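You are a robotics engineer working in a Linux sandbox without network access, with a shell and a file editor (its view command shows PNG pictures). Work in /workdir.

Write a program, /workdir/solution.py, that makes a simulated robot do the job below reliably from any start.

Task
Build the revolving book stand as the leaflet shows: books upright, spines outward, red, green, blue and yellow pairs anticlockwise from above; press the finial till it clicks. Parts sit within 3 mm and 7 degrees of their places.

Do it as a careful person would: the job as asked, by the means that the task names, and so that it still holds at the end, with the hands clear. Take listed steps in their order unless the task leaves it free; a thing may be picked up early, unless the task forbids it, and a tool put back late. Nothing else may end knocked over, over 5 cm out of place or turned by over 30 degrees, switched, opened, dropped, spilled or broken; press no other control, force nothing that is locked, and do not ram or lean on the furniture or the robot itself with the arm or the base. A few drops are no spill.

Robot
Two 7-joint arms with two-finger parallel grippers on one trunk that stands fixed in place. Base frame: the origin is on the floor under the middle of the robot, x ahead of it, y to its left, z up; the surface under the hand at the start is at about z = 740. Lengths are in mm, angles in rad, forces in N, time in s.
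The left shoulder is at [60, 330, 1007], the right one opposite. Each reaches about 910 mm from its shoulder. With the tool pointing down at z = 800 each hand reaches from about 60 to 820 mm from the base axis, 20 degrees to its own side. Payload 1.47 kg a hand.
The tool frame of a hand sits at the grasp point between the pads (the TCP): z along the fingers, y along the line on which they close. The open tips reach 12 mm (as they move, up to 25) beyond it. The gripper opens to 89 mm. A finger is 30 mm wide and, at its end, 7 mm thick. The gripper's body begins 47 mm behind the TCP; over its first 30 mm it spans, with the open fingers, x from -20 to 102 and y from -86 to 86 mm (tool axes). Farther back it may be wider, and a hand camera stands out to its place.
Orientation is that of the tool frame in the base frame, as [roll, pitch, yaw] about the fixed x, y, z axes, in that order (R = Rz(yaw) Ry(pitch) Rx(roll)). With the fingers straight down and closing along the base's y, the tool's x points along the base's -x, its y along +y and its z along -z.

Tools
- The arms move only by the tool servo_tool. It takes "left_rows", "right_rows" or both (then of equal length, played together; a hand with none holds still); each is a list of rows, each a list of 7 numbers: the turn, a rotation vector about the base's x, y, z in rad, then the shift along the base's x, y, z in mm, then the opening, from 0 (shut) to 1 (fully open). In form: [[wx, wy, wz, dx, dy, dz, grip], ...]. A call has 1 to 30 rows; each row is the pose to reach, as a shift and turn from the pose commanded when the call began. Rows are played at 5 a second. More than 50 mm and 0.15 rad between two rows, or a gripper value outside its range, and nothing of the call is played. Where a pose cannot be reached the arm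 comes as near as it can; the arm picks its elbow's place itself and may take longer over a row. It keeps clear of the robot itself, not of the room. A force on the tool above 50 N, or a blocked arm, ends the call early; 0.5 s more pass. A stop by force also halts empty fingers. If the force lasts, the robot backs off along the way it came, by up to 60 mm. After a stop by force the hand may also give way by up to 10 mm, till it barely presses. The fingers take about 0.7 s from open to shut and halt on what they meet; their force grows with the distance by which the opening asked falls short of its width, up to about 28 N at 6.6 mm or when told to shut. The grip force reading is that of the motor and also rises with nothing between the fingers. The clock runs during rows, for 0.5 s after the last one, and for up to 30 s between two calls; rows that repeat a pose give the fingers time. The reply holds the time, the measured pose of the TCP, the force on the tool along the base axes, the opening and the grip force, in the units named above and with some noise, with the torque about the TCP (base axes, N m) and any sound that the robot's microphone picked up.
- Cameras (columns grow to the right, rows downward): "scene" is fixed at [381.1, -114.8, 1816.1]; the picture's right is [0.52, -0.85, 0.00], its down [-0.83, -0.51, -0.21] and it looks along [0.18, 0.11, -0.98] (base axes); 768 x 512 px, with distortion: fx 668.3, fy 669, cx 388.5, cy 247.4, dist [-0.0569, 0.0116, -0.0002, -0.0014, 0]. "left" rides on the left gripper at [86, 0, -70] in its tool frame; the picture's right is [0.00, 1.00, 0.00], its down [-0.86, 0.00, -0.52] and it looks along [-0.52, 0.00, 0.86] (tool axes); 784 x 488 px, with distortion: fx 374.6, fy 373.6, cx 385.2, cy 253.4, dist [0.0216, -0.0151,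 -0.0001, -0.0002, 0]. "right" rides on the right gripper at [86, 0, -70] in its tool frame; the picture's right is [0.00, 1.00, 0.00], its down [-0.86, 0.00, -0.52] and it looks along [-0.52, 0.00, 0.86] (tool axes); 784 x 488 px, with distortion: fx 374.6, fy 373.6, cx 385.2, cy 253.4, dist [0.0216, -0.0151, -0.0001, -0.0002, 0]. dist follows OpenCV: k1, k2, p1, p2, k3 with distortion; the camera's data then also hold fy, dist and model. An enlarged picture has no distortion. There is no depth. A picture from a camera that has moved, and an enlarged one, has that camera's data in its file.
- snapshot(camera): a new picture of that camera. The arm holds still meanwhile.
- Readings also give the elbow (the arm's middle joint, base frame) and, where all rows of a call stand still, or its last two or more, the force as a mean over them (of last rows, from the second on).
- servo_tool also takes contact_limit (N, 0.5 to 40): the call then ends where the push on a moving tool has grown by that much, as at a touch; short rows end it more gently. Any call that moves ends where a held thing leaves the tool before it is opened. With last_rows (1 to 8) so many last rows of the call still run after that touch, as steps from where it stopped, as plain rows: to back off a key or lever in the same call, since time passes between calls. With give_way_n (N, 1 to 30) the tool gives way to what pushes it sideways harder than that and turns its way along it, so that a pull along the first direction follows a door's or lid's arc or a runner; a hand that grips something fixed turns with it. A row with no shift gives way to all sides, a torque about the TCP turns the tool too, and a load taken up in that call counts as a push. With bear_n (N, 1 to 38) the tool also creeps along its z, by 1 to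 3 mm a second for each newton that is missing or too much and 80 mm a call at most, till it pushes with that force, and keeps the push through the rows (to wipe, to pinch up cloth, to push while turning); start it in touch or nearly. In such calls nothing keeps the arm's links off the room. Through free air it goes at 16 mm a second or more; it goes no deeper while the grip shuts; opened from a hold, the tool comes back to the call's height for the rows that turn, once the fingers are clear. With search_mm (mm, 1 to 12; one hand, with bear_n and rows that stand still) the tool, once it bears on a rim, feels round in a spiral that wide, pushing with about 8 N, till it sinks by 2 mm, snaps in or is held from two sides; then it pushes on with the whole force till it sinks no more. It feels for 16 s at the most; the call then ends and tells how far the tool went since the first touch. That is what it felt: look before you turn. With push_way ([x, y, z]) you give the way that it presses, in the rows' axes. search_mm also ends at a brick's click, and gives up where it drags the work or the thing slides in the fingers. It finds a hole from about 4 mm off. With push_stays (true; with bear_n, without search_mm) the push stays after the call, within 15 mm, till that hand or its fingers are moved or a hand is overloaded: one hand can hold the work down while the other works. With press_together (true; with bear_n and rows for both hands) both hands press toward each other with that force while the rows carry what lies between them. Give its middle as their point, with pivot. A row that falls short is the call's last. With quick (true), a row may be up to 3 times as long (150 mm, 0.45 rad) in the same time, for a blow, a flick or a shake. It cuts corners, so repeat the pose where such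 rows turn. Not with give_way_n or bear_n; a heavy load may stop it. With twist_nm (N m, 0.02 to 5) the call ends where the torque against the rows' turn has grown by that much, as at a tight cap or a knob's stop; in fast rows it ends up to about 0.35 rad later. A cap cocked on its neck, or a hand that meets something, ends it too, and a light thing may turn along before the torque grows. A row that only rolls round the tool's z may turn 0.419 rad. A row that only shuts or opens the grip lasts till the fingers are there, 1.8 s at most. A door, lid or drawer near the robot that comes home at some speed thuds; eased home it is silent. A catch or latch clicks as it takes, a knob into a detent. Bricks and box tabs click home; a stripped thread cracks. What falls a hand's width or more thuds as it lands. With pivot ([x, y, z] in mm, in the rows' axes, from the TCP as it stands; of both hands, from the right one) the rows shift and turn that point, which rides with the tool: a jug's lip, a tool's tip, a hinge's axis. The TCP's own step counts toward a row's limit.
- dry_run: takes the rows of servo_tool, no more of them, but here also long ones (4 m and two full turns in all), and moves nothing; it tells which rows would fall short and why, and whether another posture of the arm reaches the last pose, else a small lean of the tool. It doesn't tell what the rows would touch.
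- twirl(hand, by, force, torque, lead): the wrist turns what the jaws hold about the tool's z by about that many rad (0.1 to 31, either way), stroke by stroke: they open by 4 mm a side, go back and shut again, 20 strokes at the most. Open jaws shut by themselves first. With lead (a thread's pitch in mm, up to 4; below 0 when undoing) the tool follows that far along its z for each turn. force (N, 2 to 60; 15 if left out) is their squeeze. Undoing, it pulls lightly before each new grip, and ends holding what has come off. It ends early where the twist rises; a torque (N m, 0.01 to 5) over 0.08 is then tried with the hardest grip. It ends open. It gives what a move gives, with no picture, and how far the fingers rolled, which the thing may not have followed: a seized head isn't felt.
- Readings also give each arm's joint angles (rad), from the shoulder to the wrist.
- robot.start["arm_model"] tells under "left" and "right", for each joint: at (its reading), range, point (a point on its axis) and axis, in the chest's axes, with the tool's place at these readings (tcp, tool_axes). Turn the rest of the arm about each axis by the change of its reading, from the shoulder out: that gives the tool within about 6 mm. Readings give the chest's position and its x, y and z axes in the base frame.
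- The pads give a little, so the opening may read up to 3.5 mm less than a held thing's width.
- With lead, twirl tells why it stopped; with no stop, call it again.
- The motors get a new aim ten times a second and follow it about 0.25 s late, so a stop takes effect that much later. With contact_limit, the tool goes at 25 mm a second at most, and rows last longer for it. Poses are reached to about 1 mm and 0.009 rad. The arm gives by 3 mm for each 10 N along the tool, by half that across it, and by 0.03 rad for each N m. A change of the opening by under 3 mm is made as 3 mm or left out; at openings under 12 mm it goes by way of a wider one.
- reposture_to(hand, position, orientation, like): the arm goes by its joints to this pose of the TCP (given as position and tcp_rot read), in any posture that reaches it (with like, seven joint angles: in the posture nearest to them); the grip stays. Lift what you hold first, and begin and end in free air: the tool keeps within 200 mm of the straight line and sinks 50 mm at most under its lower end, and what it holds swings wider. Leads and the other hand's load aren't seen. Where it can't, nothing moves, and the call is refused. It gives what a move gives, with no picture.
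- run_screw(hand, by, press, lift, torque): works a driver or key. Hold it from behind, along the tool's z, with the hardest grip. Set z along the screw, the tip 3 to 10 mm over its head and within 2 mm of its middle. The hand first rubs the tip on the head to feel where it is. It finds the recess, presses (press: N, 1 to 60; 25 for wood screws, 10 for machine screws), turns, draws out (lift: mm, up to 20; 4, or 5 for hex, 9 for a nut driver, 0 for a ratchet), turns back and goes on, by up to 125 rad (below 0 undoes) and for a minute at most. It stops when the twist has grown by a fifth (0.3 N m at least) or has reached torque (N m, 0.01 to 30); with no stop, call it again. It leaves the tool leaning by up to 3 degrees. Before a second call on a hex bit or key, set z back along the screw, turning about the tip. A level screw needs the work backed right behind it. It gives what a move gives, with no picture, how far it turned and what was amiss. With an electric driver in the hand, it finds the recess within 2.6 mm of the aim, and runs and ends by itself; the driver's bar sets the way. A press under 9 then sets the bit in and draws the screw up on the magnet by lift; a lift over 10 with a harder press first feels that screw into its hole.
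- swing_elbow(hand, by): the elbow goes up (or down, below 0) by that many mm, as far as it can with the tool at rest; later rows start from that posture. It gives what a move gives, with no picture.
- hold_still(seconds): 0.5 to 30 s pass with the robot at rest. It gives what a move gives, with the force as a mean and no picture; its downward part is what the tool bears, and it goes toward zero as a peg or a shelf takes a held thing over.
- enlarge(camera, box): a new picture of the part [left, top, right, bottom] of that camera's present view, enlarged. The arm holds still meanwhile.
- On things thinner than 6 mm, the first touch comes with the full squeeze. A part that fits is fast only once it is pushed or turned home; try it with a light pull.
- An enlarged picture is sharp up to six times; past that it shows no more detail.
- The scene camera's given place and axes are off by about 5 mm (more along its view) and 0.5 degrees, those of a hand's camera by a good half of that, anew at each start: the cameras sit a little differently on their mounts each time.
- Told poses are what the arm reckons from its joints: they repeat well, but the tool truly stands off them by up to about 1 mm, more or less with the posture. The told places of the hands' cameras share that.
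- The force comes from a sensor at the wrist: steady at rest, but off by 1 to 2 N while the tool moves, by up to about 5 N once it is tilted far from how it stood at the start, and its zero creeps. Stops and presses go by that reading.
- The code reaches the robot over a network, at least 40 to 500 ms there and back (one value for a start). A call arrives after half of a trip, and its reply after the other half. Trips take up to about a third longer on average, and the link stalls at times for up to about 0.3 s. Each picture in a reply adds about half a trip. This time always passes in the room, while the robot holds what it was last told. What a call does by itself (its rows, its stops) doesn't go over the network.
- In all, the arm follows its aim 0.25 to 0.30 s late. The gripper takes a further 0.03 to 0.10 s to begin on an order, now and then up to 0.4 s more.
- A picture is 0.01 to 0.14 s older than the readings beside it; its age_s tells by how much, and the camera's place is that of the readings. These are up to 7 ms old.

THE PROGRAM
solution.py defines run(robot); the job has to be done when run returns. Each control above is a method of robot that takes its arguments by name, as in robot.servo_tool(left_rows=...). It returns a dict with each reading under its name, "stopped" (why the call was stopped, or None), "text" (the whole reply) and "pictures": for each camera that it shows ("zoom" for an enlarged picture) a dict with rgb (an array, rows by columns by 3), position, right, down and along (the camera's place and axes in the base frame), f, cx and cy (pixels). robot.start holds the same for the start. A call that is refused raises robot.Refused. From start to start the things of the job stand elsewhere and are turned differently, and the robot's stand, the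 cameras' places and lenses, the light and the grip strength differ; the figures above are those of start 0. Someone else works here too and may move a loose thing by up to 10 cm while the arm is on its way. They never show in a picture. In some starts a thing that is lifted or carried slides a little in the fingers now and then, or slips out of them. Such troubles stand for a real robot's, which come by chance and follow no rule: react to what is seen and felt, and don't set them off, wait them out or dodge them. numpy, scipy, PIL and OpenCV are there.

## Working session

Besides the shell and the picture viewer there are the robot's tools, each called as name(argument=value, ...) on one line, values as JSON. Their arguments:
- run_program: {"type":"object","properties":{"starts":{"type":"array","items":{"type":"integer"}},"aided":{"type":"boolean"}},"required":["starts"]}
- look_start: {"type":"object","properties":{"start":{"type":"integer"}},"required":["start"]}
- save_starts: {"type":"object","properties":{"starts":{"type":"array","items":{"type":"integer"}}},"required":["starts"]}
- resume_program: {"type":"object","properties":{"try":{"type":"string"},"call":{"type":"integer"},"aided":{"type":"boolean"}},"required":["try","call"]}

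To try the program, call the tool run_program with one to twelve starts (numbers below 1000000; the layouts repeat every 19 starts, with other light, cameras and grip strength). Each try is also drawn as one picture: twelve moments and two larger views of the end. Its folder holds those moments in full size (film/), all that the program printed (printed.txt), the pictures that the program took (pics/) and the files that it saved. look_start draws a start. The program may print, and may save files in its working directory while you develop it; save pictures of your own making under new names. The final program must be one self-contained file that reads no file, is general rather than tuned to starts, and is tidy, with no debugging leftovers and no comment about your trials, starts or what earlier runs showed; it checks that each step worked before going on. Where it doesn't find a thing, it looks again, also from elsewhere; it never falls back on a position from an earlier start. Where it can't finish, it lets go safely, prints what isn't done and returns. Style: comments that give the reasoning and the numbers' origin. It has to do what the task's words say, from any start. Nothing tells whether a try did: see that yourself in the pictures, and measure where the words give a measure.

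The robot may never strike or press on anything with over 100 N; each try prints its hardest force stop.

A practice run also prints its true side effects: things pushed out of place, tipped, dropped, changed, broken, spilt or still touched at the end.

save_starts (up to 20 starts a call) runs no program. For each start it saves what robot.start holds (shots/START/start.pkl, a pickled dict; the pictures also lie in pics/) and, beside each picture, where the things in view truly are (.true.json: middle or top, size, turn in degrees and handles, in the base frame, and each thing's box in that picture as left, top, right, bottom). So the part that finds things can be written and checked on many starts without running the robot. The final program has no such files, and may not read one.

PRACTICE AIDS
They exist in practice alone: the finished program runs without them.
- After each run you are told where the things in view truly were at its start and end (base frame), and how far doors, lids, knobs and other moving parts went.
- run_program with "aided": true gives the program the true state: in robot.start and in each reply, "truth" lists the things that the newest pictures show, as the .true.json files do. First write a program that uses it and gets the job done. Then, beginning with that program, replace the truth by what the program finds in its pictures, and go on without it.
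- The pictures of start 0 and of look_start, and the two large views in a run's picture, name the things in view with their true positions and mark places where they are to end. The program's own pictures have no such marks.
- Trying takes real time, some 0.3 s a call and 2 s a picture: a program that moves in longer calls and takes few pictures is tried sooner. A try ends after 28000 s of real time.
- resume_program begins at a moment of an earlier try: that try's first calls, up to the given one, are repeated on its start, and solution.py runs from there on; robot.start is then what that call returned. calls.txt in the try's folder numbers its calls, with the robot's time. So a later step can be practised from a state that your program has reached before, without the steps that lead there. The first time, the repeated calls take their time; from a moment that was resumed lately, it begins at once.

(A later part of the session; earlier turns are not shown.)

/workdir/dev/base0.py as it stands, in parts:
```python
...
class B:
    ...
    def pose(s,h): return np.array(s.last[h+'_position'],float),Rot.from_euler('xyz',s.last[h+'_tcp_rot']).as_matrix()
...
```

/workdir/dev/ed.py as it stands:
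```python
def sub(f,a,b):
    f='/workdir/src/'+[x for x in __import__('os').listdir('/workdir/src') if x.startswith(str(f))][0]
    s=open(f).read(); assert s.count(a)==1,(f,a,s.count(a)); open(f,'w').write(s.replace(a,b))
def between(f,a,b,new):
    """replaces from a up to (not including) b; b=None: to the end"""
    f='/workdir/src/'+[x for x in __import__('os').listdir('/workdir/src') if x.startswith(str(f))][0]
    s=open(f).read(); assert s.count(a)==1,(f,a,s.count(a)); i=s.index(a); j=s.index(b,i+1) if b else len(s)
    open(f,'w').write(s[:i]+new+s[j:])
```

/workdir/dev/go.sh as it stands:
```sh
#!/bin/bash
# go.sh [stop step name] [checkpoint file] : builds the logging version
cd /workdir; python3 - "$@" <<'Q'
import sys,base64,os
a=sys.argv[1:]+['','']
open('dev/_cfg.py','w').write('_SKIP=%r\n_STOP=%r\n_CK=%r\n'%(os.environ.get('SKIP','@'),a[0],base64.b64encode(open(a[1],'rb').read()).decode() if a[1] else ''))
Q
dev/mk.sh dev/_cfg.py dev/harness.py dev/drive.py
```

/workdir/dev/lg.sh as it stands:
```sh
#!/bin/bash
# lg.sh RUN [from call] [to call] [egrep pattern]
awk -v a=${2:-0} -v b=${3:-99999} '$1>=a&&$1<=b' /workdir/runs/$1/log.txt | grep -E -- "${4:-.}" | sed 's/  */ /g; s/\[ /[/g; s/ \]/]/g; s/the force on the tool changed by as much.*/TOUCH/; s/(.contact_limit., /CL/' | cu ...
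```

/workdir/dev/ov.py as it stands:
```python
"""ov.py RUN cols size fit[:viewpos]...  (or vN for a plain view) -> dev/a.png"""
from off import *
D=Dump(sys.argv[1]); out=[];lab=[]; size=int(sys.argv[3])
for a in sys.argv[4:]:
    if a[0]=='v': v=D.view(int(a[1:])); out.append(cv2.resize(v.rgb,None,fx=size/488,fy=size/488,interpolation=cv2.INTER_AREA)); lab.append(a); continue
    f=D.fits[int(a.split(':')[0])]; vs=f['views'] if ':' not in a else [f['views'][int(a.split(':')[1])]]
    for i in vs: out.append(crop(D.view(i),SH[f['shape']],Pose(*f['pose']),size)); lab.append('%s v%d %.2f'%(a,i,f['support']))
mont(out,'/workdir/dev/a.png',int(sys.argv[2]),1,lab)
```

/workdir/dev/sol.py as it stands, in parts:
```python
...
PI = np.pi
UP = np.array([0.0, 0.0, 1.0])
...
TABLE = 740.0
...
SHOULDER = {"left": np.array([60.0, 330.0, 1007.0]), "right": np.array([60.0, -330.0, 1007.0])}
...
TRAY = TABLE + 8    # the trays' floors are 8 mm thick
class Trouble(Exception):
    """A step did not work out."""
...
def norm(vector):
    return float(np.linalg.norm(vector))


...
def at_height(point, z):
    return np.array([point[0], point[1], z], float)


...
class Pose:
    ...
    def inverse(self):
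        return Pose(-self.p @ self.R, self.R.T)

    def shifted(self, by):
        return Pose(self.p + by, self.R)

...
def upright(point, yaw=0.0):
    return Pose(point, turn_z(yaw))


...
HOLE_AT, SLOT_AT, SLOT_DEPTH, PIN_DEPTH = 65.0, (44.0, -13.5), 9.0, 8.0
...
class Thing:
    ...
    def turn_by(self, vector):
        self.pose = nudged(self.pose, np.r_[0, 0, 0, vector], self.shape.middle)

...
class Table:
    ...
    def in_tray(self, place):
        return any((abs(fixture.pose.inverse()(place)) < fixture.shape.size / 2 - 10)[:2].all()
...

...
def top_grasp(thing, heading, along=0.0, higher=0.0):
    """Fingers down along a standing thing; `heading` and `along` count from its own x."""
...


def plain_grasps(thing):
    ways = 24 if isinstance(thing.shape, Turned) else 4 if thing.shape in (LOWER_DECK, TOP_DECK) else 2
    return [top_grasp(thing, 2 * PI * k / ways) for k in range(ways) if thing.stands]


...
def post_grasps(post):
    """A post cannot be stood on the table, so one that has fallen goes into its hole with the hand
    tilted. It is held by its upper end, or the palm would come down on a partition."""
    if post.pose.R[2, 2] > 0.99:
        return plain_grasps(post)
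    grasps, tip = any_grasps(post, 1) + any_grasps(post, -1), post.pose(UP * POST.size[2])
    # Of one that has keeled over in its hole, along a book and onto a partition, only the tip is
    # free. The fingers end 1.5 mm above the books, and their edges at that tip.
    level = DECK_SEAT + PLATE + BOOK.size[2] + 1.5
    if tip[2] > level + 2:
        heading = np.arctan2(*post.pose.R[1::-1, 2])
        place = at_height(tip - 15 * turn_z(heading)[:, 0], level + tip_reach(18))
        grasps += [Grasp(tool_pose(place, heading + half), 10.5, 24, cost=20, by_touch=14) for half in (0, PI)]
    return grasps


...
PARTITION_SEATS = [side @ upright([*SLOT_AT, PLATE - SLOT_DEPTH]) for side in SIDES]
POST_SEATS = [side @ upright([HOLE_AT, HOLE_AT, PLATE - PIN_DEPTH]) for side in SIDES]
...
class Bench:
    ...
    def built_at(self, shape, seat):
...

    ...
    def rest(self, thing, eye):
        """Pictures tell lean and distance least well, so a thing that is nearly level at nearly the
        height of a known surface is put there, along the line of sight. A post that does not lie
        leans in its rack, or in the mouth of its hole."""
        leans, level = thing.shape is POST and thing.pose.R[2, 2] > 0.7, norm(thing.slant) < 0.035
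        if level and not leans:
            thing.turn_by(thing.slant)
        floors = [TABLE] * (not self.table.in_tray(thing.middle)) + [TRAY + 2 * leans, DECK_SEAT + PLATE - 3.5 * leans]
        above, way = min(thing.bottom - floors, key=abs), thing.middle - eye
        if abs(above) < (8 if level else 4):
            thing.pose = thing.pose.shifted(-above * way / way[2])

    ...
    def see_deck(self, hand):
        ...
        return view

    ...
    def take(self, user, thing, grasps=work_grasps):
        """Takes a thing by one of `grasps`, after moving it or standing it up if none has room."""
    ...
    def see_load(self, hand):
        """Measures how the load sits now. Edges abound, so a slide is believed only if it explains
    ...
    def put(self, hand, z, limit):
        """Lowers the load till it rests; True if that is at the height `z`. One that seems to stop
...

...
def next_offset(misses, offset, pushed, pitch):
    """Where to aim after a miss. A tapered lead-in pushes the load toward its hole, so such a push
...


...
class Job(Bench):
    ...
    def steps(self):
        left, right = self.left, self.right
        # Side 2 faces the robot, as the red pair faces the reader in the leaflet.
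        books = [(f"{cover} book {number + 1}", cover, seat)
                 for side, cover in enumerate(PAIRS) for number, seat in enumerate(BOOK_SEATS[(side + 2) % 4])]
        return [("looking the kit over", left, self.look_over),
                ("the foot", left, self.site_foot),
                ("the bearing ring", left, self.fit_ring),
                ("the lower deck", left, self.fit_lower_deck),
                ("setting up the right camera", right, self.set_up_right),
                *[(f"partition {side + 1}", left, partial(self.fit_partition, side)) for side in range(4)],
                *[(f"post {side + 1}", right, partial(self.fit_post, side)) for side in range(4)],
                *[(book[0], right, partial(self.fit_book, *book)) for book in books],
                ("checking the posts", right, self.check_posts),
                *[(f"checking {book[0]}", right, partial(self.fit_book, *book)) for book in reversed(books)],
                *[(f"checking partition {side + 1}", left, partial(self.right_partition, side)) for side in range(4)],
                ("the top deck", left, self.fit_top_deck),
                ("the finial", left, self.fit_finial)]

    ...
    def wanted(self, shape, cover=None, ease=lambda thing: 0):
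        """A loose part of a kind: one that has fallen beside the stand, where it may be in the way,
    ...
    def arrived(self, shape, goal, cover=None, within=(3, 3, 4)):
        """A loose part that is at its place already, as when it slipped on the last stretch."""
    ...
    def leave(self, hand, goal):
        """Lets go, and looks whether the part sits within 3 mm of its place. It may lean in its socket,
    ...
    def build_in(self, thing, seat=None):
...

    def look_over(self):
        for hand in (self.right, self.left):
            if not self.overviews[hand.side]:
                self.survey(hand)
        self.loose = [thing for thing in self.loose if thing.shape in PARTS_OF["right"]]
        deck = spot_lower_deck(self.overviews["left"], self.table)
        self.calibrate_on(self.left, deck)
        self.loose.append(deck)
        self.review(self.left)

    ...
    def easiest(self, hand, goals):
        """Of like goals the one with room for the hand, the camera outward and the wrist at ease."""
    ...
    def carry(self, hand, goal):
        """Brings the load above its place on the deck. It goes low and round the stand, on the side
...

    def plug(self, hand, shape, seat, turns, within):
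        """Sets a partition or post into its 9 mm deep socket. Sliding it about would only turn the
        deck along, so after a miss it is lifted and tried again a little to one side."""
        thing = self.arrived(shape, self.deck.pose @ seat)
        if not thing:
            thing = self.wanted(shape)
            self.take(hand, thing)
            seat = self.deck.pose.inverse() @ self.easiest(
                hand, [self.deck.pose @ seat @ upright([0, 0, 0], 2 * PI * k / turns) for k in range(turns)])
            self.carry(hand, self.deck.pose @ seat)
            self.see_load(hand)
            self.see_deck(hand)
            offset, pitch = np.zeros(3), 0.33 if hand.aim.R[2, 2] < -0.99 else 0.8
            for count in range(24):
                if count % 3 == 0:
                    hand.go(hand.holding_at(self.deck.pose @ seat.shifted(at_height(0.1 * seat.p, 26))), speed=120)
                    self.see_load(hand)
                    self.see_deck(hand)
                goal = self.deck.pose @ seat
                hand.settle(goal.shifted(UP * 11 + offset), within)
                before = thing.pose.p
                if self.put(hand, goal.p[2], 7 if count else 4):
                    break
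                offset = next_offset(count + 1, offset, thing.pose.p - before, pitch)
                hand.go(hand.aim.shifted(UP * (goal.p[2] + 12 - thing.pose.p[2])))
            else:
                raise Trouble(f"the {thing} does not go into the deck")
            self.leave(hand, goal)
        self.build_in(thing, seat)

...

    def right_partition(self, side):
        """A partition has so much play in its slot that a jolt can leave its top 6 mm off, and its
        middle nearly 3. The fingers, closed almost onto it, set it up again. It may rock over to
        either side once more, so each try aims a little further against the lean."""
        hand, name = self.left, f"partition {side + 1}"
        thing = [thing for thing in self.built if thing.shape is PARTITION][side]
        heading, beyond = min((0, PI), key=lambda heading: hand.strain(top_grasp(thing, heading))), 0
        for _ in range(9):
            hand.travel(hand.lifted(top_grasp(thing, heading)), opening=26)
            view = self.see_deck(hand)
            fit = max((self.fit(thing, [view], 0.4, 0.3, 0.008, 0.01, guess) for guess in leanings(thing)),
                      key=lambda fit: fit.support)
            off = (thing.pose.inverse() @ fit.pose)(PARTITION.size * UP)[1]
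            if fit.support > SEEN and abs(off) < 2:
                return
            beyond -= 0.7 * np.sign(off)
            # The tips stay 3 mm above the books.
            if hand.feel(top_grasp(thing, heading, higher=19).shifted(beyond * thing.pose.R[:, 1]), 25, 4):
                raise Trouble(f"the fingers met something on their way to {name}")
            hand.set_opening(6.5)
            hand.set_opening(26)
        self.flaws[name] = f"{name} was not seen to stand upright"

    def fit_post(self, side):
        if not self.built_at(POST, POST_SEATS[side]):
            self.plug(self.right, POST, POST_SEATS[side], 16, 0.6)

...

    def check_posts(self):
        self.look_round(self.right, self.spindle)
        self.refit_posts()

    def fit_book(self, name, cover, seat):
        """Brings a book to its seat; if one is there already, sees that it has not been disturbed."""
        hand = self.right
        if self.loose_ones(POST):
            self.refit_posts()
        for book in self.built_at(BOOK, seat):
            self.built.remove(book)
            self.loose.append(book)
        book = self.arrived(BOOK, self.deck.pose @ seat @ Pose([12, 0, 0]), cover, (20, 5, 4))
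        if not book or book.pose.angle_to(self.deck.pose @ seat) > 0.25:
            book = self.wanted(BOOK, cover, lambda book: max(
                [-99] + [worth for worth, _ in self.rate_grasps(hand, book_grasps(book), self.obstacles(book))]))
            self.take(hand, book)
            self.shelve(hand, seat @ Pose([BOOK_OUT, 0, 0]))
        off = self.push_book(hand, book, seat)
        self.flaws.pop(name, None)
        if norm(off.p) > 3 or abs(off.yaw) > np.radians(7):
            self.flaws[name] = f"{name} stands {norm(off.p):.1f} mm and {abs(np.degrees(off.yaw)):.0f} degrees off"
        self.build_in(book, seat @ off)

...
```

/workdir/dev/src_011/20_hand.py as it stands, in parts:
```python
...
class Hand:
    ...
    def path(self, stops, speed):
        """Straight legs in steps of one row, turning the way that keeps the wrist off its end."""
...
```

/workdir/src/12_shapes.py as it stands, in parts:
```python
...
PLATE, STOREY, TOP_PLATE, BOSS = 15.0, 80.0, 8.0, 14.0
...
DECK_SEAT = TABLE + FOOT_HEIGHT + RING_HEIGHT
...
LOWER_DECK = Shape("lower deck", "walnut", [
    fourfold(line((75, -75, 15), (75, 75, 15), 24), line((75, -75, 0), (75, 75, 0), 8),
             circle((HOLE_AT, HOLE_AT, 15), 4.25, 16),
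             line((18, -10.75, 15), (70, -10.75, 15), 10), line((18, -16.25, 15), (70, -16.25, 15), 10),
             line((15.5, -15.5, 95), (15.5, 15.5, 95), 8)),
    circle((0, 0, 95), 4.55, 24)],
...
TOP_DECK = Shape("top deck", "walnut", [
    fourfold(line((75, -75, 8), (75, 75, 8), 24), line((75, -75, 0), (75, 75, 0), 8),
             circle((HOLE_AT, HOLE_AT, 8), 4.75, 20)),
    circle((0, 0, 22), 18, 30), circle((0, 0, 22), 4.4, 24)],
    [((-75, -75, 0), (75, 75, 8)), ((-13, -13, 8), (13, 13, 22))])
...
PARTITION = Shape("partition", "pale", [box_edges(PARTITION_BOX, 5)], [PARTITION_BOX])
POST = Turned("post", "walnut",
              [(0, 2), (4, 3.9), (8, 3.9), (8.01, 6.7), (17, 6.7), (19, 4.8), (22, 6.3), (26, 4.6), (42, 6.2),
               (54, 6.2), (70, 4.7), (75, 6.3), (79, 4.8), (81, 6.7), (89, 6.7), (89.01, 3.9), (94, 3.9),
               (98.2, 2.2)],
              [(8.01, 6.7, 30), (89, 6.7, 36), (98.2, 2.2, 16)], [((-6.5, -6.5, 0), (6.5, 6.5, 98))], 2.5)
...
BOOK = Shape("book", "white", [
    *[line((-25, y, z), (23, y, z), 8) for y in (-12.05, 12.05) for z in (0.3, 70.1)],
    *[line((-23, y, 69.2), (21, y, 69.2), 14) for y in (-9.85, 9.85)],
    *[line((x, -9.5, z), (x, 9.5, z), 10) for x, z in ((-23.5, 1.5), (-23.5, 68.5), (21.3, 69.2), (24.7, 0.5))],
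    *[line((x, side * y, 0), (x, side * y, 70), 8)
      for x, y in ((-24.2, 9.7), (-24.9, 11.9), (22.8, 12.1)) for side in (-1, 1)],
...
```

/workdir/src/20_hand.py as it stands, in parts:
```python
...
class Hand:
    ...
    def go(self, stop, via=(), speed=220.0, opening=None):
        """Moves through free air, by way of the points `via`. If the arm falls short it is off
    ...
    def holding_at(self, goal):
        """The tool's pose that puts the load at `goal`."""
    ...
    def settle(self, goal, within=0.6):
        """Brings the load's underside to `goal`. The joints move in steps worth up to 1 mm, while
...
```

```bash
cd /workdir && grep -n -A3 "def stands" src/12_shapes.py; cat > dev/e1.py <<'E'
import sys; sys.path.insert(0,'dev')
from ed import *
between(40,"    def plug(self","    def right_partition",'''    def filled(self, shape, seat):
        """Whether a socket holds its part, be it only by a lucky slip."""
        thing = self.arrived(shape, self.deck.pose @ seat)
        if thing:
            self.build_in(thing, seat)
        return bool(self.built_at(shape, seat))

    def plug(self, hand, thing, seat):
        """Sets a partition or post into its 9 mm deep socket. Sliding it about would only turn the
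        deck along, so after a miss it is lifted and tried again a little to one side."""
        turns, within = (16, 0.6) if thing.shape is POST else (2, 0.35)
        self.take(hand, thing)
        seat = self.deck.pose.inverse() @ self.easiest(
            hand, [self.deck.pose @ seat @ upright([0, 0, 0], 2 * PI * k / turns) for k in range(turns)])
        self.carry(hand, self.deck.pose @ seat)
        self.see_load(hand)
        self.see_deck(hand)
        offset, pitch = np.zeros(3), 0.33 if hand.aim.R[2, 2] < -0.99 else 0.8
        for count in range(24):
            if count % 3 == 0:
                hand.go(hand.holding_at(self.deck.pose @ seat.shifted(at_height(0.1 * seat.p, 26))), speed=120)
                self.see_load(hand)
                self.see_deck(hand)
            goal = self.deck.pose @ seat
            hand.settle(goal.shifted(UP * 11 + offset), within)
            before = thing.pose.p
            if self.put(hand, goal.p[2], 7 if count else 4):
                self.leave(hand, goal)
                return self.build_in(thing, seat)
            offset = next_offset(count + 1, offset, thing.pose.p - before, pitch)
            hand.go(hand.aim.shifted(UP * (goal.p[2] + 12 - thing.pose.p[2])))
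        raise Trouble(f"the {thing} does not go into the deck")

    def fit_partition(self, side):
        if not self.filled(PARTITION, PARTITION_SEATS[side]):
            self.plug(self.left, self.wanted(PARTITION), PARTITION_SEATS[side])

''')
between(40,"    def fit_post(self","    def check_posts",'''    def fit_post(self, number):
        """Beyond the spindle there is no room for a tilted hand. So upright posts go into the far holes
        and a fallen one into a near hole, whose own post moves on if need be."""
        seats = sorted(POST_SEATS, key=lambda seat: norm(self.deck.pose(seat.p) - SHOULDER["right"]))
        empty = [seat for seat in seats if not self.filled(POST, seat)]
        if len(seats) - len(empty) < number:
            post = self.wanted(POST, ease=lambda post: post.stands)
            if post.top < DECK_SEAT + PLATE and empty[0] in seats[2:]:
                self.plug(self.right, self.take_out(POST, seats[0]), empty[-1])
                empty = seats[:1]
            self.plug(self.right, post, empty[-1 if post.stands else 0])

    def refit_posts(self):
        for number in range(1, 5):
            self.fit_post(number)

''')
sub(40,'''*[(f"post {side + 1}", right, partial(self.fit_post, side)) for side in range(4)],''','''*[(f"post {number}", right, partial(self.fit_post, number)) for number in range(1, 5)],''')
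sub(40,'''        for book in self.built_at(BOOK, seat):
            self.built.remove(book)
            self.loose.append(book)
''','''        self.take_out(BOOK, seat)
''')
sub(40,'''    def look_over(self):''','''    def take_out(self, shape, seat):
        """Counts the part at a seat, if there is one, as loose again."""
        for thing in self.built_at(shape, seat):
            self.built.remove(thing)
            self.loose.append(thing)
            return thing

    def look_over(self):''')
sub(25,'''def plain_grasps(thing):
    ways = 24 if isinstance(thing.shape, Turned) else 4 if thing.shape in (LOWER_DECK, TOP_DECK) else 2
    return [top_grasp(thing, 2 * PI * k / ways) for''','''def plain_grasps(thing, higher=0.0):
    ways = 24 if isinstance(thing.shape, Turned) else 4 if thing.shape in (LOWER_DECK, TOP_DECK) else 2
    return [top_grasp(thing, 2 * PI * k / ways, 0, higher) for''')
sub(25,'''        return plain_grasps(post)
    grasps, tip''','''        return plain_grasps(post) + plain_grasps(post, higher=11)    # the latter end above the books
    grasps, tip''')
E
python3 dev/e1.py && sed -i 's#dev/harness.py dev/drive.py#dev/harness.py dev/x_model.py dev/drive.py#' dev/go.sh && dev/go.sh "red book 1" runs/055_start204/ck_395.pkl
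```

```text
231:    def stands(self):
232-        return self.pose.R[2, 2] > 0.85
233-
234-    @property
```

resume_program(try="055_start204", call=395)

```text
start 204: the program ran to its end; ended at 850 s after 149 calls; force stops 0; side effects: none; picture: runs/058_start204/film.png
truly, at the start (base frame, mm): weighted foot middle [476.0, -157.0, 818.0], turned 88.0 degrees; bearing ring middle [568.0, 13.0, 752.0], turned 88.0 degrees; lower deck middle [568.0, 193.0, 795.0], turned -90.0 degrees; top deck middle [402.0, 193.0, 759.0], turned -90.0 degrees; partition middle [355.0, 45.0, 792.0], turned -90.0 degrees; turned post middle [380.0, -291.0, 799.0], turned -90.0 degrees; miniature book middle [553.0, -330.0, 783.0], turned 101.0 degrees; miniature book middle [354.0, -539.0, 775.0], turned -159.0 degrees; partition middle [397.0, 45.0, 792.0], turned -90.0 degrees; turned post middle [380.0, -347.0, 799.0], turned -90.0 degrees; miniature book middle [463.0, -288.0, 783.0], turned -94.0 degrees; miniature book middle [645.0, -452.0, 775.0], turned 7.0 degrees; partition middle [439.0, 45.0, 792.0], turned -90.0 degrees; turned post middle [380.0, -403.0, 799.0], turned -90.0 degrees; miniature book middle [502.0, -467.0, 783.0], turned -90.0 degrees; miniature book middle [555.0, -288.0, 783.0], turned -92.0 degrees
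truly, at the end (base frame, mm): weighted foot middle [461.0, -128.0, 818.0], turned 86.0 degrees; bearing ring middle [462.0, -128.0, 762.0], turned 97.0 degrees; lower deck middle [461.0, -128.0, 813.0], turned -90.0 degrees; top deck middle [402.0, 193.0, 759.0], turned -90.0 degrees; partition middle [447.0, -171.0, 816.0], turned -90.0 degrees; turned post middle [397.0, -63.0, 821.0], turned 22.0 degrees; miniature book middle [553.0, -330.0, 783.0], turned 101.0 degrees; miniature book middle [354.0, -539.0, 775.0], turned -159.0 degrees; partition middle [475.0, -85.0, 816.0], turned 90.0 degrees; turned post middle [526.0, -63.0, 821.0], turned -67.0 degrees; miniature book middle [463.0, -288.0, 783.0], turned -94.0 degrees; miniature book middle [645.0, -452.0, 775.0], turned 7.0 degrees; partition middle [504.0, -141.0, 815.0], turned -1.0 degrees; turned post middle [395.0, -193.0, 821.0], turned 74.0 degrees; miniature book middle [502.0, -467.0, 783.0], turned -90.0 degrees; miniature book middle [555.0, -288.0, 783.0], turned -92.0 degrees
post 4, attempt 1: the post slipped out of the fingers
post 4, attempt 2: the post does not sit in its place
```

```bash
cd /workdir && W=170 dev/lg.sh 058_start204 410 600 'PRINT|PICK|LOWER|SETTLE|RESTOCK|SEE_LOAD|CL[478]'; W=170 dev/lg.sh 058_start204 410 600 'fit#.* post|PRINT' | grep -B6 'does not sit'
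```

```text
411 662 PRINT post 4, attempt 1: the post slipped out of the fingers
419 675 RESTOCK missing [] 3 post [627. -132. 747.] -139 up [-1. -0. -0.]; yellow book [464. -346. 747.] -179; blue book [556. -288. 748.] 178; green book [646. -453. 736
424 696 PICK post [394.42 -192.54 777.54] yaw -157.86 lean [-1.12 0.45] up [-0.02 0.01 1.] bottom 777.50 grasp [392.56 -191.8 872.46] yaw -22.85 lean [1.12 -0.45] w 13.00
436 714 SEE_LOAD post n 17 moved [0.02 0.06 -0.] [-0. 0.02 0.]
439 716 SEE_LOAD post n 17 moved [-0. -0.08 -0.] [0.08 0.01 0.]
443 720 SETTLE [0.46 -0.31 0.36] yaw 0.11 lean [0.03 0.1]
445 724 LOWER post None [525.77 -193.98 776.54] 772.58
446 724 SEE_LOAD post n 17 moved [0.33 0.17 -0.1] [-0.11 0.23 0.]
448 727 SETTLE [0.14 -0.17 -0.24] yaw 0.05 lean [0.02 -0.15]
450 730 LOWER post None [526.56 -193.87 776.14] 772.58
451 730 SEE_LOAD post n 17 moved [-0.28 0.2 0.07] [0.05 -0.19 0.01]
453 733 SETTLE [-0.32 -0.13 -0.51] yaw 0.04 lean [0.13 0.08]
455 736 LOWER post None [527.45 -193.91 776.08] 772.58
456 736 SEE_LOAD post n 17 moved [0.07 0.05 -0.04] [-0.18 0.06 -0.]
459 739 SEE_LOAD post n 17 moved [0.13 -0.1 -0.01] [0.03 0.09 -0.]
462 742 SETTLE [0.49 -0.1 -0.08] yaw -0.03 lean [0.05 0.09]
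464 746 LOWER post None [526.3 -192.91 776.21] 772.69
465 746 SEE_LOAD post n 17 moved [0.53 0.12 -0.09] [-0.08 0.32 0.]
468 750 SETTLE [0.37 -0.41 -0.49] yaw -0.03 lean [-0.04 0.29]
470 753 LOWER post None [527.63 -193.28 775.99] 772.69
471 753 SEE_LOAD post n 17 moved [0.23 0.04 -0.03] [-0.03 0.15 0.]
473 756 SETTLE [0.02 0.41 -0.07] yaw -0.04 lean [-0.09 -0.03]
475 759 LOWER post None [528.42 -192.91 776.03] 772.69
476 759 SEE_LOAD post n 17 moved [-0.51 0.05 0.09] [-0.09 -0.29 0.]
494 773 PICK post [626.85 -131.62 746.7] yaw -139.04 lean [-49.04 -40.96] up [-1. 0. -0.] bottom 740.00 grasp [616.24 -140.83 770.37] yaw -139.04 lean [-19.18 -16.57] w 1
514 803 SEE_LOAD post n 26 moved [-0. 0.05 0.04] [-0.02 0.04 -0.04]
517 806 SEE_LOAD post n 26 moved [0.03 0.02 0.02] [-0. -0. -0.01]
522 811 SETTLE [-0.2 -0.47 -0.27] yaw 0.24 lean [0.07 -0.06]
524 815 LOWER post None [395.7 -192.21 771.13] 772.25
529 819 PRINT post 4, attempt 2: the post does not sit in its place
544 849 RESTOCK missing [] 3 post [396. -193. 773.] -180; yellow book [464. -346. 747.] -179; blue book [556. -288. 748.] 178; green book [646. -453. 736.] -84; blue book
517 806 fit#124 post [29] s=0.54 [386.07 -198.04 794.29] yaw -179.43 lean [3.16 0.04] step [-1.02 0. -0.] [-0. 1.39 -0.]
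517 806 fit#125 post [29] s=0.65 [385.94 -198.05 796.26] yaw -179.44 lean [2.65 0.03] step [-0.2 -0. 0.16] [-0. -0.28 0.]
517 806 fit#126 post [29] s=1.00 [389.55 -198.02 797.8] yaw -179.45 lean [0. 0.01] step [-0.32 0. -0.] [-0. 0.55 -0.]
517 806 fit#127 post [29] s=0.69 [389.5 -198.04 798.42] yaw -179.45 lean [-0.17 0.01] step [-0. 0. 0.] [0.01 0. -0.]
529 819 fit#129 post [31, 32] s=0.68 [394.75 -191.89 772.34] yaw -179.72 lean [0.03 0.05] step [0.36 -0.56 0.1] [0.05 -0.15 -0.]
529 819 fit#130 post [31, 32] s=0.75 [393.41 -191.79 780.93] yaw -179.72 lean [-0.48 -0.05] step [2.14 -0.58 -0.32] [-0.05 0.37 0.]
529 819 PRINT post 4, attempt 2: the post does not sit in its place
```

```bash
cd /workdir && grep -n "PIN_DEPTH" src/1*.py | head -3; cat > dev/e1.py <<'E'
import sys; sys.path.insert(0,'dev')
from ed import *
sub(30,'''A post that does not lie
        leans in its rack, or in the mouth of its hole."""
        leans, level = thing.shape is POST and thing.pose.R[2, 2] > 0.7, norm(thing.slant) < 0.035
        if level and not leans:
            thing.turn_by(thing.slant)
        floors = [TABLE] * (not self.table.in_tray(thing.middle)) + [TRAY + 2 * leans, DECK_SEAT + PLATE - 3.5 * leans]
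''','''A post that does not lie
        is in its rack or its hole, or leans in that hole's mouth."""
        holed, level = thing.shape is POST and thing.pose.R[2, 2] > 0.7, norm(thing.slant) < 0.035
        if level and not holed:
            thing.turn_by(thing.slant)
        sunk = holed * (PIN_DEPTH if thing.pose.R[2, 2] > 0.99 else 3.5)
        floors = [TABLE] * (not self.table.in_tray(thing.middle)) + [TRAY + 2 * holed, DECK_SEAT + PLATE - sunk]
''')
E
python3 dev/e1.py; W=170 dev/lg.sh 055_start207 0 9999 'STEP.*blue book|SEE_BOOK' | grep -A3 'blue book 1'; W=230 dev/lg.sh 055_start203 443 900 'PRINT|PICK|RESTOCK|CL16|STEP'
```

```text
src/12_shapes.py:8:HOLE_AT, SLOT_AT, SLOT_DEPTH, PIN_DEPTH = 65.0, (44.0, -13.5), 9.0, 8.0
577 794 STEP blue book 1
609 833 SEE_BOOK [22.92 -0.27 0.] yaw -0.11 lean [-0.31 -0.01]
615 843 SEE_BOOK [-0.08 -0.26 -0.01] yaw 0.15 lean [0.25 -0.05]
615 843 STEP blue book 2
--
748 1028 STEP checking blue book 1
750 1030 SEE_BOOK [-0.48 3.26 -0.04] yaw 1.27 lean [0.26 -0.01]
752 1034 SEE_BOOK [0.27 0.27 0.05] yaw -0.33 lean [-0.08 0.28]
754 1035 SEE_BOOK [0.98 0.02 0.19] yaw -0.11 lean [-0.05 0.18]
443 650 PRINT red book 1, attempt 1: the red book does not stand on the deck
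452 664 RESTOCK missing [('post', None), ('post', None), ('book', 'red')] 3 post [477. -243. 748.] -0 up [-1. 0. -0.01]; blue book [523. -459. 745.] -14; yellow book [560. -347. 747.] -180; yellow book [581. -532. 739.] -176; gree
464 712 RESTOCK missing [('post', None)] 3 post [478. -244. 746.] -1 up [-1. -0. -0.04]; post [530. -39. 750.] -39 up [-1. 0. -0.09]; red book [421. -238. 756.] -68 up [0.57 -0.55 0.61]; blue book [523. -459. 747.] -14; yellow boo
479 757 RESTOCK missing [('post', None)] 3 post [478. -244. 746.] -1 up [-1. -0. -0.04]; post [530. -39. 750.] -39 up [-1. 0. -0.09]; red book [421. -238. 756.] -68 up [0.57 -0.55 0.61]; blue book [523. -459. 747.] -14; yellow boo
494 787 PICK post [532.14 -38.65 752.03] yaw -41.11 lean [48.77 -41.02] up [-1. 0. -0.06] bottom 740.00 grasp [601.47 -96.67 770.02] yaw 150.00 lean [-19.71 11.23] w 13.00 room 15.00 cost 5.85 set -0.40
528 843 PICK post [477.05 -601.88 746.7] yaw -34.28 lean [55.72 -34.28] up [-1. -0. 0.] bottom 740.00 grasp [509.98 -624.33 766.8] yaw 145.72 lean [45.79 -29.25] w 13.40 room 14.13 cost 8.95 set -0.52
574 907 PICK post [477.3 -243.42 746.7] yaw 0.29 lean [89.71 0.29] up [-1. -0. 0.] bottom 740.00 grasp [558.98 -242.83 770.02] yaw -165.00 lean [-22.1 -5.78] w 13.00 room 1.29 cost 13.01 set -0.40
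579 922 PRINT red book 1, attempt 2: the fingers met something on their way to the post
589 940 RESTOCK missing [('post', None), ('post', None), ('book', 'red')] 3 post [478. -243. 747.] 0 up [-1. 0. -0.]; blue book [523. -459. 747.] -14; yellow book [560. -347. 748.] -179; yellow book [581. -532. 740.] -175; green b
601 989 RESTOCK missing [('post', None), ('post', None)] 3 post [405. -129. 746.] 89 up [-1. 0. 0.04]; red book [436. -218. 811.] 82 up [-0.04 -0. -1.]; blue book [522. -459. 745.] -14; yellow book [560. -347. 747.] -180; yellow b
616 1034 RESTOCK missing [('post', None), ('post', None)] 3 post [405. -129. 746.] 89 up [-1. 0. 0.04]; red book [436. -218. 811.] 82 up [-0.04 -0. -1.]; blue book [522. -459. 745.] -14; yellow book [560. -347. 747.] -180; yellow 
625 1061 PRINT red book 1, attempt 3: the post is not where it was seen
636 1078 RESTOCK missing [('post', None), ('post', None), ('post', None), ('book', 'red')] 3 blue book [522. -459. 745.] -14; yellow book [560. -347. 747.] -180; yellow book [581. -532. 739.] -174; green book [610. -432. 747.] -15
649 1128 RESTOCK missing [('post', None), ('post', None)] 3 post [404. -146. 747.] 89 up [-1. 0. 0.03]; red book [430. -219. 815.] 81 up [-0.04 -0.02 -1.]; blue book [522. -459. 747.] -13; yellow book [559. -347. 749.] 180; yellow
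666 1172 RESTOCK missing [('post', None), ('post', None)] 3 post [404. -146. 747.] 89 up [-1. 0. 0.03]; red book [430. -219. 815.] 81 up [-0.04 -0.02 -1.]; blue book [522. -459. 747.] -13; yellow book [559. -347. 749.] 180; yellow
675 1202 PRINT red book 1, attempt 4: the post is not where it was seen
683 1213 RESTOCK missing [('post', None), ('book', 'red')] 3 post [401. -186. 750.] 87 up [-1. -0. -0.08]; post [477. -243. 748.] -0 up [-1. 0. -0.01]; blue book [522. -459. 747.] -13; yellow book [559. -347. 749.] 180; yellow boo
694 1260 RESTOCK missing [('post', None), ('post', None)] 3 post [408. -112. 745.] -91 up [-0.99 -0. 0.13]; red book [446. -228. 840.] 87 up [-0.13 0.54 -0.83]; blue book [522. -459. 748.] -14; yellow book [560. -347. 749.] -179; 
710 1309 RESTOCK missing [('post', None)] 3 post [405. -269. 760.] 90 up [-0.99 0. 0.14]; post [408. -112. 745.] -91 up [-0.99 -0. 0.13]; red book [446. -228. 840.] 87 up [-0.13 0.54 -0.83]; blue book [522. -459. 748.] -14; yellow
714 1336 PRINT red book 1, attempt 5: the post is not where it was seen
722 1350 RESTOCK missing [('post', None)] 3 post [478. -243. 747.] -1 up [-1. 0. -0.01]; post [400. -225. 741.] 84 up [-0.99 -0. 0.17]; red book [427. -186. 799.] -8 up [0.01 -0.68 -0.73]; blue book [522. -459. 748.] -14; yellow b
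731 1394 RESTOCK missing [('post', None)] 3 post [405. -127. 744.] 89 up [-1. 0. 0.04]; post [403. -225. 742.] 83 up [-0.99 -0. 0.16]; red book [427. -186. 799.] -6 up [0.01 -0.72 -0.7]; blue book [522. -459. 746.] -13; yellow boo
746 1433 RESTOCK missing [('post', None)] 3 post [405. -127. 744.] 89 up [-1. 0. 0.04]; post [403. -225. 742.] 83 up [-0.99 -0. 0.16]; red book [427. -186. 799.] -6 up [0.01 -0.72 -0.7]; blue book [522. -459. 746.] -13; yellow boo
751 1462 PRINT red book 1, attempt 6: the post is not where it was seen
761 1478 RESTOCK missing [('post', None), ('post', None)] 3 post [477. -243. 748.] -0 up [-1. 0. -0.]; red book [427. -186. 799.] -9 up [-0. -0.68 -0.73]; blue book [522. -459. 746.] -13; yellow book [560. -347. 748.] -180; yellow
774 1528 RESTOCK missing [('post', None)] 3 post [404. -221. 748.] 90 up [-1. -0. -0.03]; post [478. -244. 747.] -0 up [-1. -0. -0.02]; red book [426. -187. 799.] -9 up [-0.02 -0.7 -0.71]; blue book [521. -459. 746.] -13; yellow b
793 1580 RESTOCK missing [('post', None)] 3 post [404. -221. 748.] 90 up [-1. -0. -0.03]; post [478. -244. 747.] -0 up [-1. -0. -0.02]; red book [426. -187. 799.] -9 up [-0.02 -0.7 -0.71]; blue book [521. -459. 746.] -13; yellow b
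810 1617 PICK post [477.53 -243.49 746.7] yaw 0.36 lean [89.64 0.36] up [-1. 0. -0.] bottom 740.00 grasp [559.21 -242.79 770.02] yaw -165.00 lean [-22.1 -5.78] w 13.00 room 1.29 cost 13.00 set -0.40
817 1634 PRINT red book 1, attempt 7: the fingers met something on their way to the post
828 1653 RESTOCK missing [('post', None)] 3 post [404. -221. 748.] 90 up [-1. -0. -0.03]; post [477. -243. 747.] -0 up [-1. 0. -0.]; red book [426. -186. 798.] -7 up [0. -0.71 -0.71]; blue book [521. -459. 746.] -13; yellow book [
841 1701 RESTOCK missing [('post', None)] 3 post [404. -127. 745.] 88 up [-1. -0. 0.07]; post [404. -221. 748.] 89 up [-1. 0. -0.03]; red book [427. -187. 799.] -9 up [-0.02 -0.71 -0.7]; blue book [522. -459. 747.] -14; yellow boo
856 1745 RESTOCK missing [('post', None)] 3 post [404. -127. 745.] 88 up [-1. -0. 0.07]; post [404. -221. 748.] 89 up [-1. 0. -0.03]; red book [427. -187. 799.] -9 up [-0.02 -0.71 -0.7]; blue book [522. -459. 747.] -14; yellow boo
860 1776 PRINT red book 1, attempt 8: the post is not where it was seen
870 1791 RESTOCK missing [('post', None), ('post', None)] 3 post [477. -243. 748.] -0 up [-1. 0. -0.01]; red book [426. -186. 799.] -9 up [-0.01 -0.68 -0.73]; blue book [522. -459. 747.] -14; yellow book [560. -347. 748.] -179; ye
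882 1840 RESTOCK missing [('post', None)] 3 post [394. -216. 740.] 80 up [-0.99 -0. 0.11]; post [478. -243. 748.] -0 up [-1. -0. -0.02]; red book [427. -187. 800.] -11 up [-0.05 -0.72 -0.69]; blue book [521. -460. 745.] -14; yello
897 1885 RESTOCK missing [('post', None)] 3 post [394. -216. 740.] 80 up [-0.99 -0. 0.11]; post [478. -243. 748.] -0 up [-1. -0. -0.02]; red book [427. -187. 800.] -11 up [-0.05 -0.72 -0.69]; blue book [521. -460. 745.] -14; yello
```

```bash
cd /workdir && W=150 dev/lg.sh 055_start207 608 751 'STEP|SEE_BOOK|lower deck|CL[346]|heard' | cut -c1-150
```

```text
609 833 fit#465 lower deck [162] s=0.85 [496.43 -86.41 765.36] yaw 1.80 lean [-0.21 -0.03] step [-0.01 0.38 -0.08] [-0.28 -0.07 0.17]
609 833 SEE_BOOK [22.92 -0.27 0.] yaw -0.11 lean [-0.31 -0.01]
615 843 fit#467 lower deck [163] s=0.79 [496.04 -86.68 765.66] yaw 2.02 lean [-0.21 0.05] step [-0.38 -0.19 0.3] [-0.08 0.01 0.22]
615 843 SEE_BOOK [-0.08 -0.26 -0.01] yaw 0.15 lean [0.25 -0.05]
615 843 STEP blue book 2
633 866 fit#480 lower deck [168] s=0.88 [497.24 -86.96 765.88] yaw 2.01 lean [0.02 -0.19] step [1.37 -0.52 0.21] [0.24 0.22 -0.01]
637 871 fit#487 lower deck [170] s=0.90 [497.3 -87.36 765.78] yaw 2.07 lean [-0.02 -0.15] step [0.02 -0.37 -0.1] [-0.04 -0.04 0.06]
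650 889 fit#494 lower deck [172] s=0.94 [496.34 -86.54 765.86] yaw 1.92 lean [0.04 -0.18] step [-0.89 0.82 0.08] [0.03 0.06 -0.14]
650 889 SEE_BOOK [21.82 0.08 -0.13] yaw 0.15 lean [0.25 0.15]
656 899 fit#496 lower deck [173] s=0.83 [496.16 -86.58 765.93] yaw 2.06 lean [0.04 -0.21] step [-0.18 -0.06 0.07] [0.04 0. 0.13]
656 899 SEE_BOOK [-0.41 0.04 -0.14] yaw -0.33 lean [0.2 0.2]
656 899 STEP yellow book 1
676 923 fit#509 lower deck [178] s=0.68 [496.62 -86.71 765.81] yaw 2.08 lean [-0.05 -0.2] step [0.38 -0.14 -0.12] [-0.02 -0.1 0.03]
680 929 fit#516 lower deck [180] s=0.78 [496.47 -87.24 765.19] yaw 2.13 lean [-0.14 -0.1] step [-0.24 -0.44 -0.62] [-0.11 -0.08 0.05]
689 938 fit#523 lower deck [182] s=0.75 [497.06 -87.43 765.23] yaw 2.11 lean [-0.28 -0.02] step [0.47 -0.14 0.04] [-0.08 -0.13 -0.03]
689 938 SEE_BOOK [23.03 -0.3 0.08] yaw -0.15 lean [-0.46 -0.1]
695 949 fit#525 lower deck [183] s=0.81 [496.81 -87.59 765.14] yaw 2.06 lean [-0.32 0.05] step [-0.29 -0.1 -0.09] [-0.07 -0.04 -0.05]
695 949 SEE_BOOK [-0.83 -0.47 0.07] yaw -0.06 lean [0.17 -0.03]
695 949 STEP yellow book 2
712 970 fit#538 lower deck [188] s=0.87 [496.88 -86.54 765.92] yaw 2.13 lean [0.11 0.34] step [0.48 1.28 0.78] [-0.27 0.44 0.08]
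716 975 fit#545 lower deck [190] s=0.62 [497.06 -86.41 766.26] yaw 2.05 lean [0.02 0.33] step [0.11 0.12 0.34] [0. -0.08 -0.08]
726 990 fit#552 lower deck [192] s=0.88 [497. -87.33 765.97] yaw 1.97 lean [0.05 0.47] step [-0.06 -0.8 -0.3] [-0.14 0.03 -0.08]
726 990 SEE_BOOK [22.76 -0.23 0.09] yaw 0.75 lean [-0.25 0.11]
732 1001 fit#554 lower deck [193] s=0.76 [496.27 -87.51 765.82] yaw 2.46 lean [-0.05 0.42] step [-0.83 -0.19 -0.15] [0.05 -0.1 0.49]
732 1001 SEE_BOOK [0.02 -0.56 0.04] yaw -0.79 lean [-0.13 0.06]
732 1001 STEP checking the posts
740 1014 fit#556 lower deck [194, 195, 196, 197] s=0.80 [496.85 -86.9 766.21] yaw 2.69 lean [-0.35 0.07] step [0.34 0.31 0.39] [0.33 -0.32 0.23]
740 1014 STEP checking yellow book 2
743 1022 fit#561 lower deck [198] s=0.78 [497.57 -87.33 765.69] yaw 2.70 lean [-0.23 0.35] step [0.81 -0.24 -0.52] [-0.27 0.14 0.01]
743 1022 SEE_BOOK [0.04 0.06 0.11] yaw -0.83 lean [0.01 -0.04]
743 1022 STEP checking yellow book 1
745 1024 fit#563 lower deck [199] s=0.75 [496.89 -87.48 765.64] yaw 2.65 lean [-0.4 0.38] step [-0.82 -0.1 -0.05] [-0.03 -0.17 -0.05]
745 1024 SEE_BOOK [-0.96 -0.64 0.09] yaw -0.45 lean [-0.02 -0.1]
745 1024 STEP checking blue book 2
748 1028 fit#565 lower deck [200] s=0.90 [496.53 -87.3 765.4] yaw 2.63 lean [-0.22 0.18] step [-0.21 0.03 -0.24] [0.2 0.17 -0.02]
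748 1028 SEE_BOOK [-0.25 -0.07 -0.07] yaw -0.66 lean [0.28 -0.05]
748 1028 STEP checking blue book 1
750 1030 fit#567 lower deck [201] s=0.82 [496.2 -86.86 765.41] yaw 2.56 lean [-0.19 0.17] step [-0.29 0.45 0.01] [0.01 0.03 -0.06]
750 1030 SEE_BOOK [-0.48 3.26 -0.04] yaw 1.27 lean [0.26 -0.01]
750 1030 STEP checking green book 2
```

```bash
cd /workdir && W=190 dev/lg.sh 055_start207 631 656 ' \. |SEE_LOAD|SETTLE' | cut -c1-150; python3 dev/ov.py 055_start207 3 500 v163 v170 v171 v172 v173 v201
```

```text
631 866 . r ser 2 [-0. -0. -38.] -> [583.5, -43.5, 960.3] F [-0.4, -0.9, -0.6] o 24.00 j357 [0.07 -0.04 -2.65] 
632 866 SEE_LOAD blue book n 32 moved [-2.32 -0.48 1.39] [0.33 -2.6 0.04]
634 867 . r ser 2 [2.8 -0.9 -10.3] -> [585.9, -43.7, 950.3] F [-0.4, -0.8, -0.7] o 24.00 j357 [0.07 -0.01 -2.67] 
634 867 SETTLE [-0.01 0.35 0.23] yaw -0.07 lean [-0.13 0.01]
635 871 . r ser 16 [0. 0.2 -76.1] CL4) -> [586.3, -43.9, 873.7] F [-0.4, -1.2, -0.4] o 24.00 j357 [0.04 0. -2.68] 
636 871 SEE_LOAD blue book n 32 moved [0.01 0.08 -0.08] [-0.05 -0.01 -0.04]
638 873 . r ser 2 [-0. -0.2 -11.1] -> [586.5, -44.0, 862.4] F [-0.3, -0.6, -0.5] o 24.00 j357 [0.05 0. -2.68] 
639 874 . r ser 1 [-0.3 -0.1 0.] -> [586.5, -44.0, 862.4] F [-0.2, -0.7, -0.6] o 24.00 j357 [0.05 0. -2.68] 
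640 875 . r ser 1 [-0.3 -0.1 0.] -> [585.3, -44.0, 862.8] F [-0.1, -0.7, -0.5] o 24.00 j357 [0.05 0. -2.68] 
641 876 . r ser 1 [0.3 -0.1 0.] -> [585.5, -44.2, 863.0] F [0.1, -0.8, -0.7] o 24.00 j357 [0.05 0. -2.68] 
641 876 SETTLE [-0.4 -0.04 0.08] yaw -0.09 lean [-0.11 -0.08]
642 877 . r ser 1 [0. 0. -1.1] CL3) -> [585.4, -44.1, 861.6] F [-0.1, -0.9, -0.6] o 24.00 j357 [0.05 0. -2.68] 
643 878 . r ser 6 [0. 0. -7.7] CL3) -> [585.6, -44.2, 857.9] F [-0.5, -0.9, 1.0] o 24.00 j357 [0.05 -0. -2.68] {'stopped': "stopped in row 6 (right ha
644 878 SEE_LOAD blue book n 32 moved [0.02 0.03 0.03] [0.01 -0.17 -0.05]
645 880 . r ser 1 [0. 0. 0.] -> [585.5, -44.2, 857.8] F [-0.2, -0.5, 0.1] o 30.00 j357 [0.05 -0. -2.68] 
646 881 . r ser 3 [8. 0.3 21.7] -> [593.8, -44.4, 879.3] F [-0.3, -0.9, -0.2] o 30.00 j357 [0.05 -0. -2.69] 
647 882 . r ser 3 [0. 0. 67.6] -> [593.9, -44.2, 947.2] F [-0.3, -1.1, 0.2] o 30.00 j357 [0.07 -0.01 -2.68] 
648 887 . r ser 20 [-8.6 -0.6 0.6] -> [585.1, -44.1, 946.6] F [-0.3, -0.9, -0.9] o 12.00 j357 [-0.34 0.19 -0.06] 
649 889 . r ser 4 [-1.3 -0. 0.1] -> [584.3, -44.7, 947.0] F [-0.2, -1.0, -0.2] o 12.00 j357 [-0.43 0.29 0.29] 
651 890 . r ser 3 [24.9 1.5 -49.8] -> [608.4, -43.2, 896.9] F [-0.2, -0.8, 0.0] o 12.00 j357 [-0.41 0.32 0.27] 
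652 894 . r ser 17 [0.1 0. -80.3] CL5) -> [608.8, -43.4, 817.5] F [-0.8, -0.8, 0.2] o 12.00 j357 [-0.37 0.35 0.25] 
653 897 . r ser 9 [-25.3 -1.1 0.] CL6) -> [583.2, -44.1, 817.6] F [-0.4, -0.8, 0.2] o 12.00 j357 [-0.38 0.34 0.26] 
654 898 . r ser 2 [8. 0.3 -0.] -> [591.1, -44.2, 817.3] F [-0.3, -0.8, 0.1] o 12.00 j357 [-0.37 0.34 0.26] 
655 899 . r ser 4 [0. 0. 130.4] -> [591.2, -44.1, 948.2] F [-0.4, -1.2, -0.1] o 12.00 j357 [-0.42 0.29 0.3] 
```

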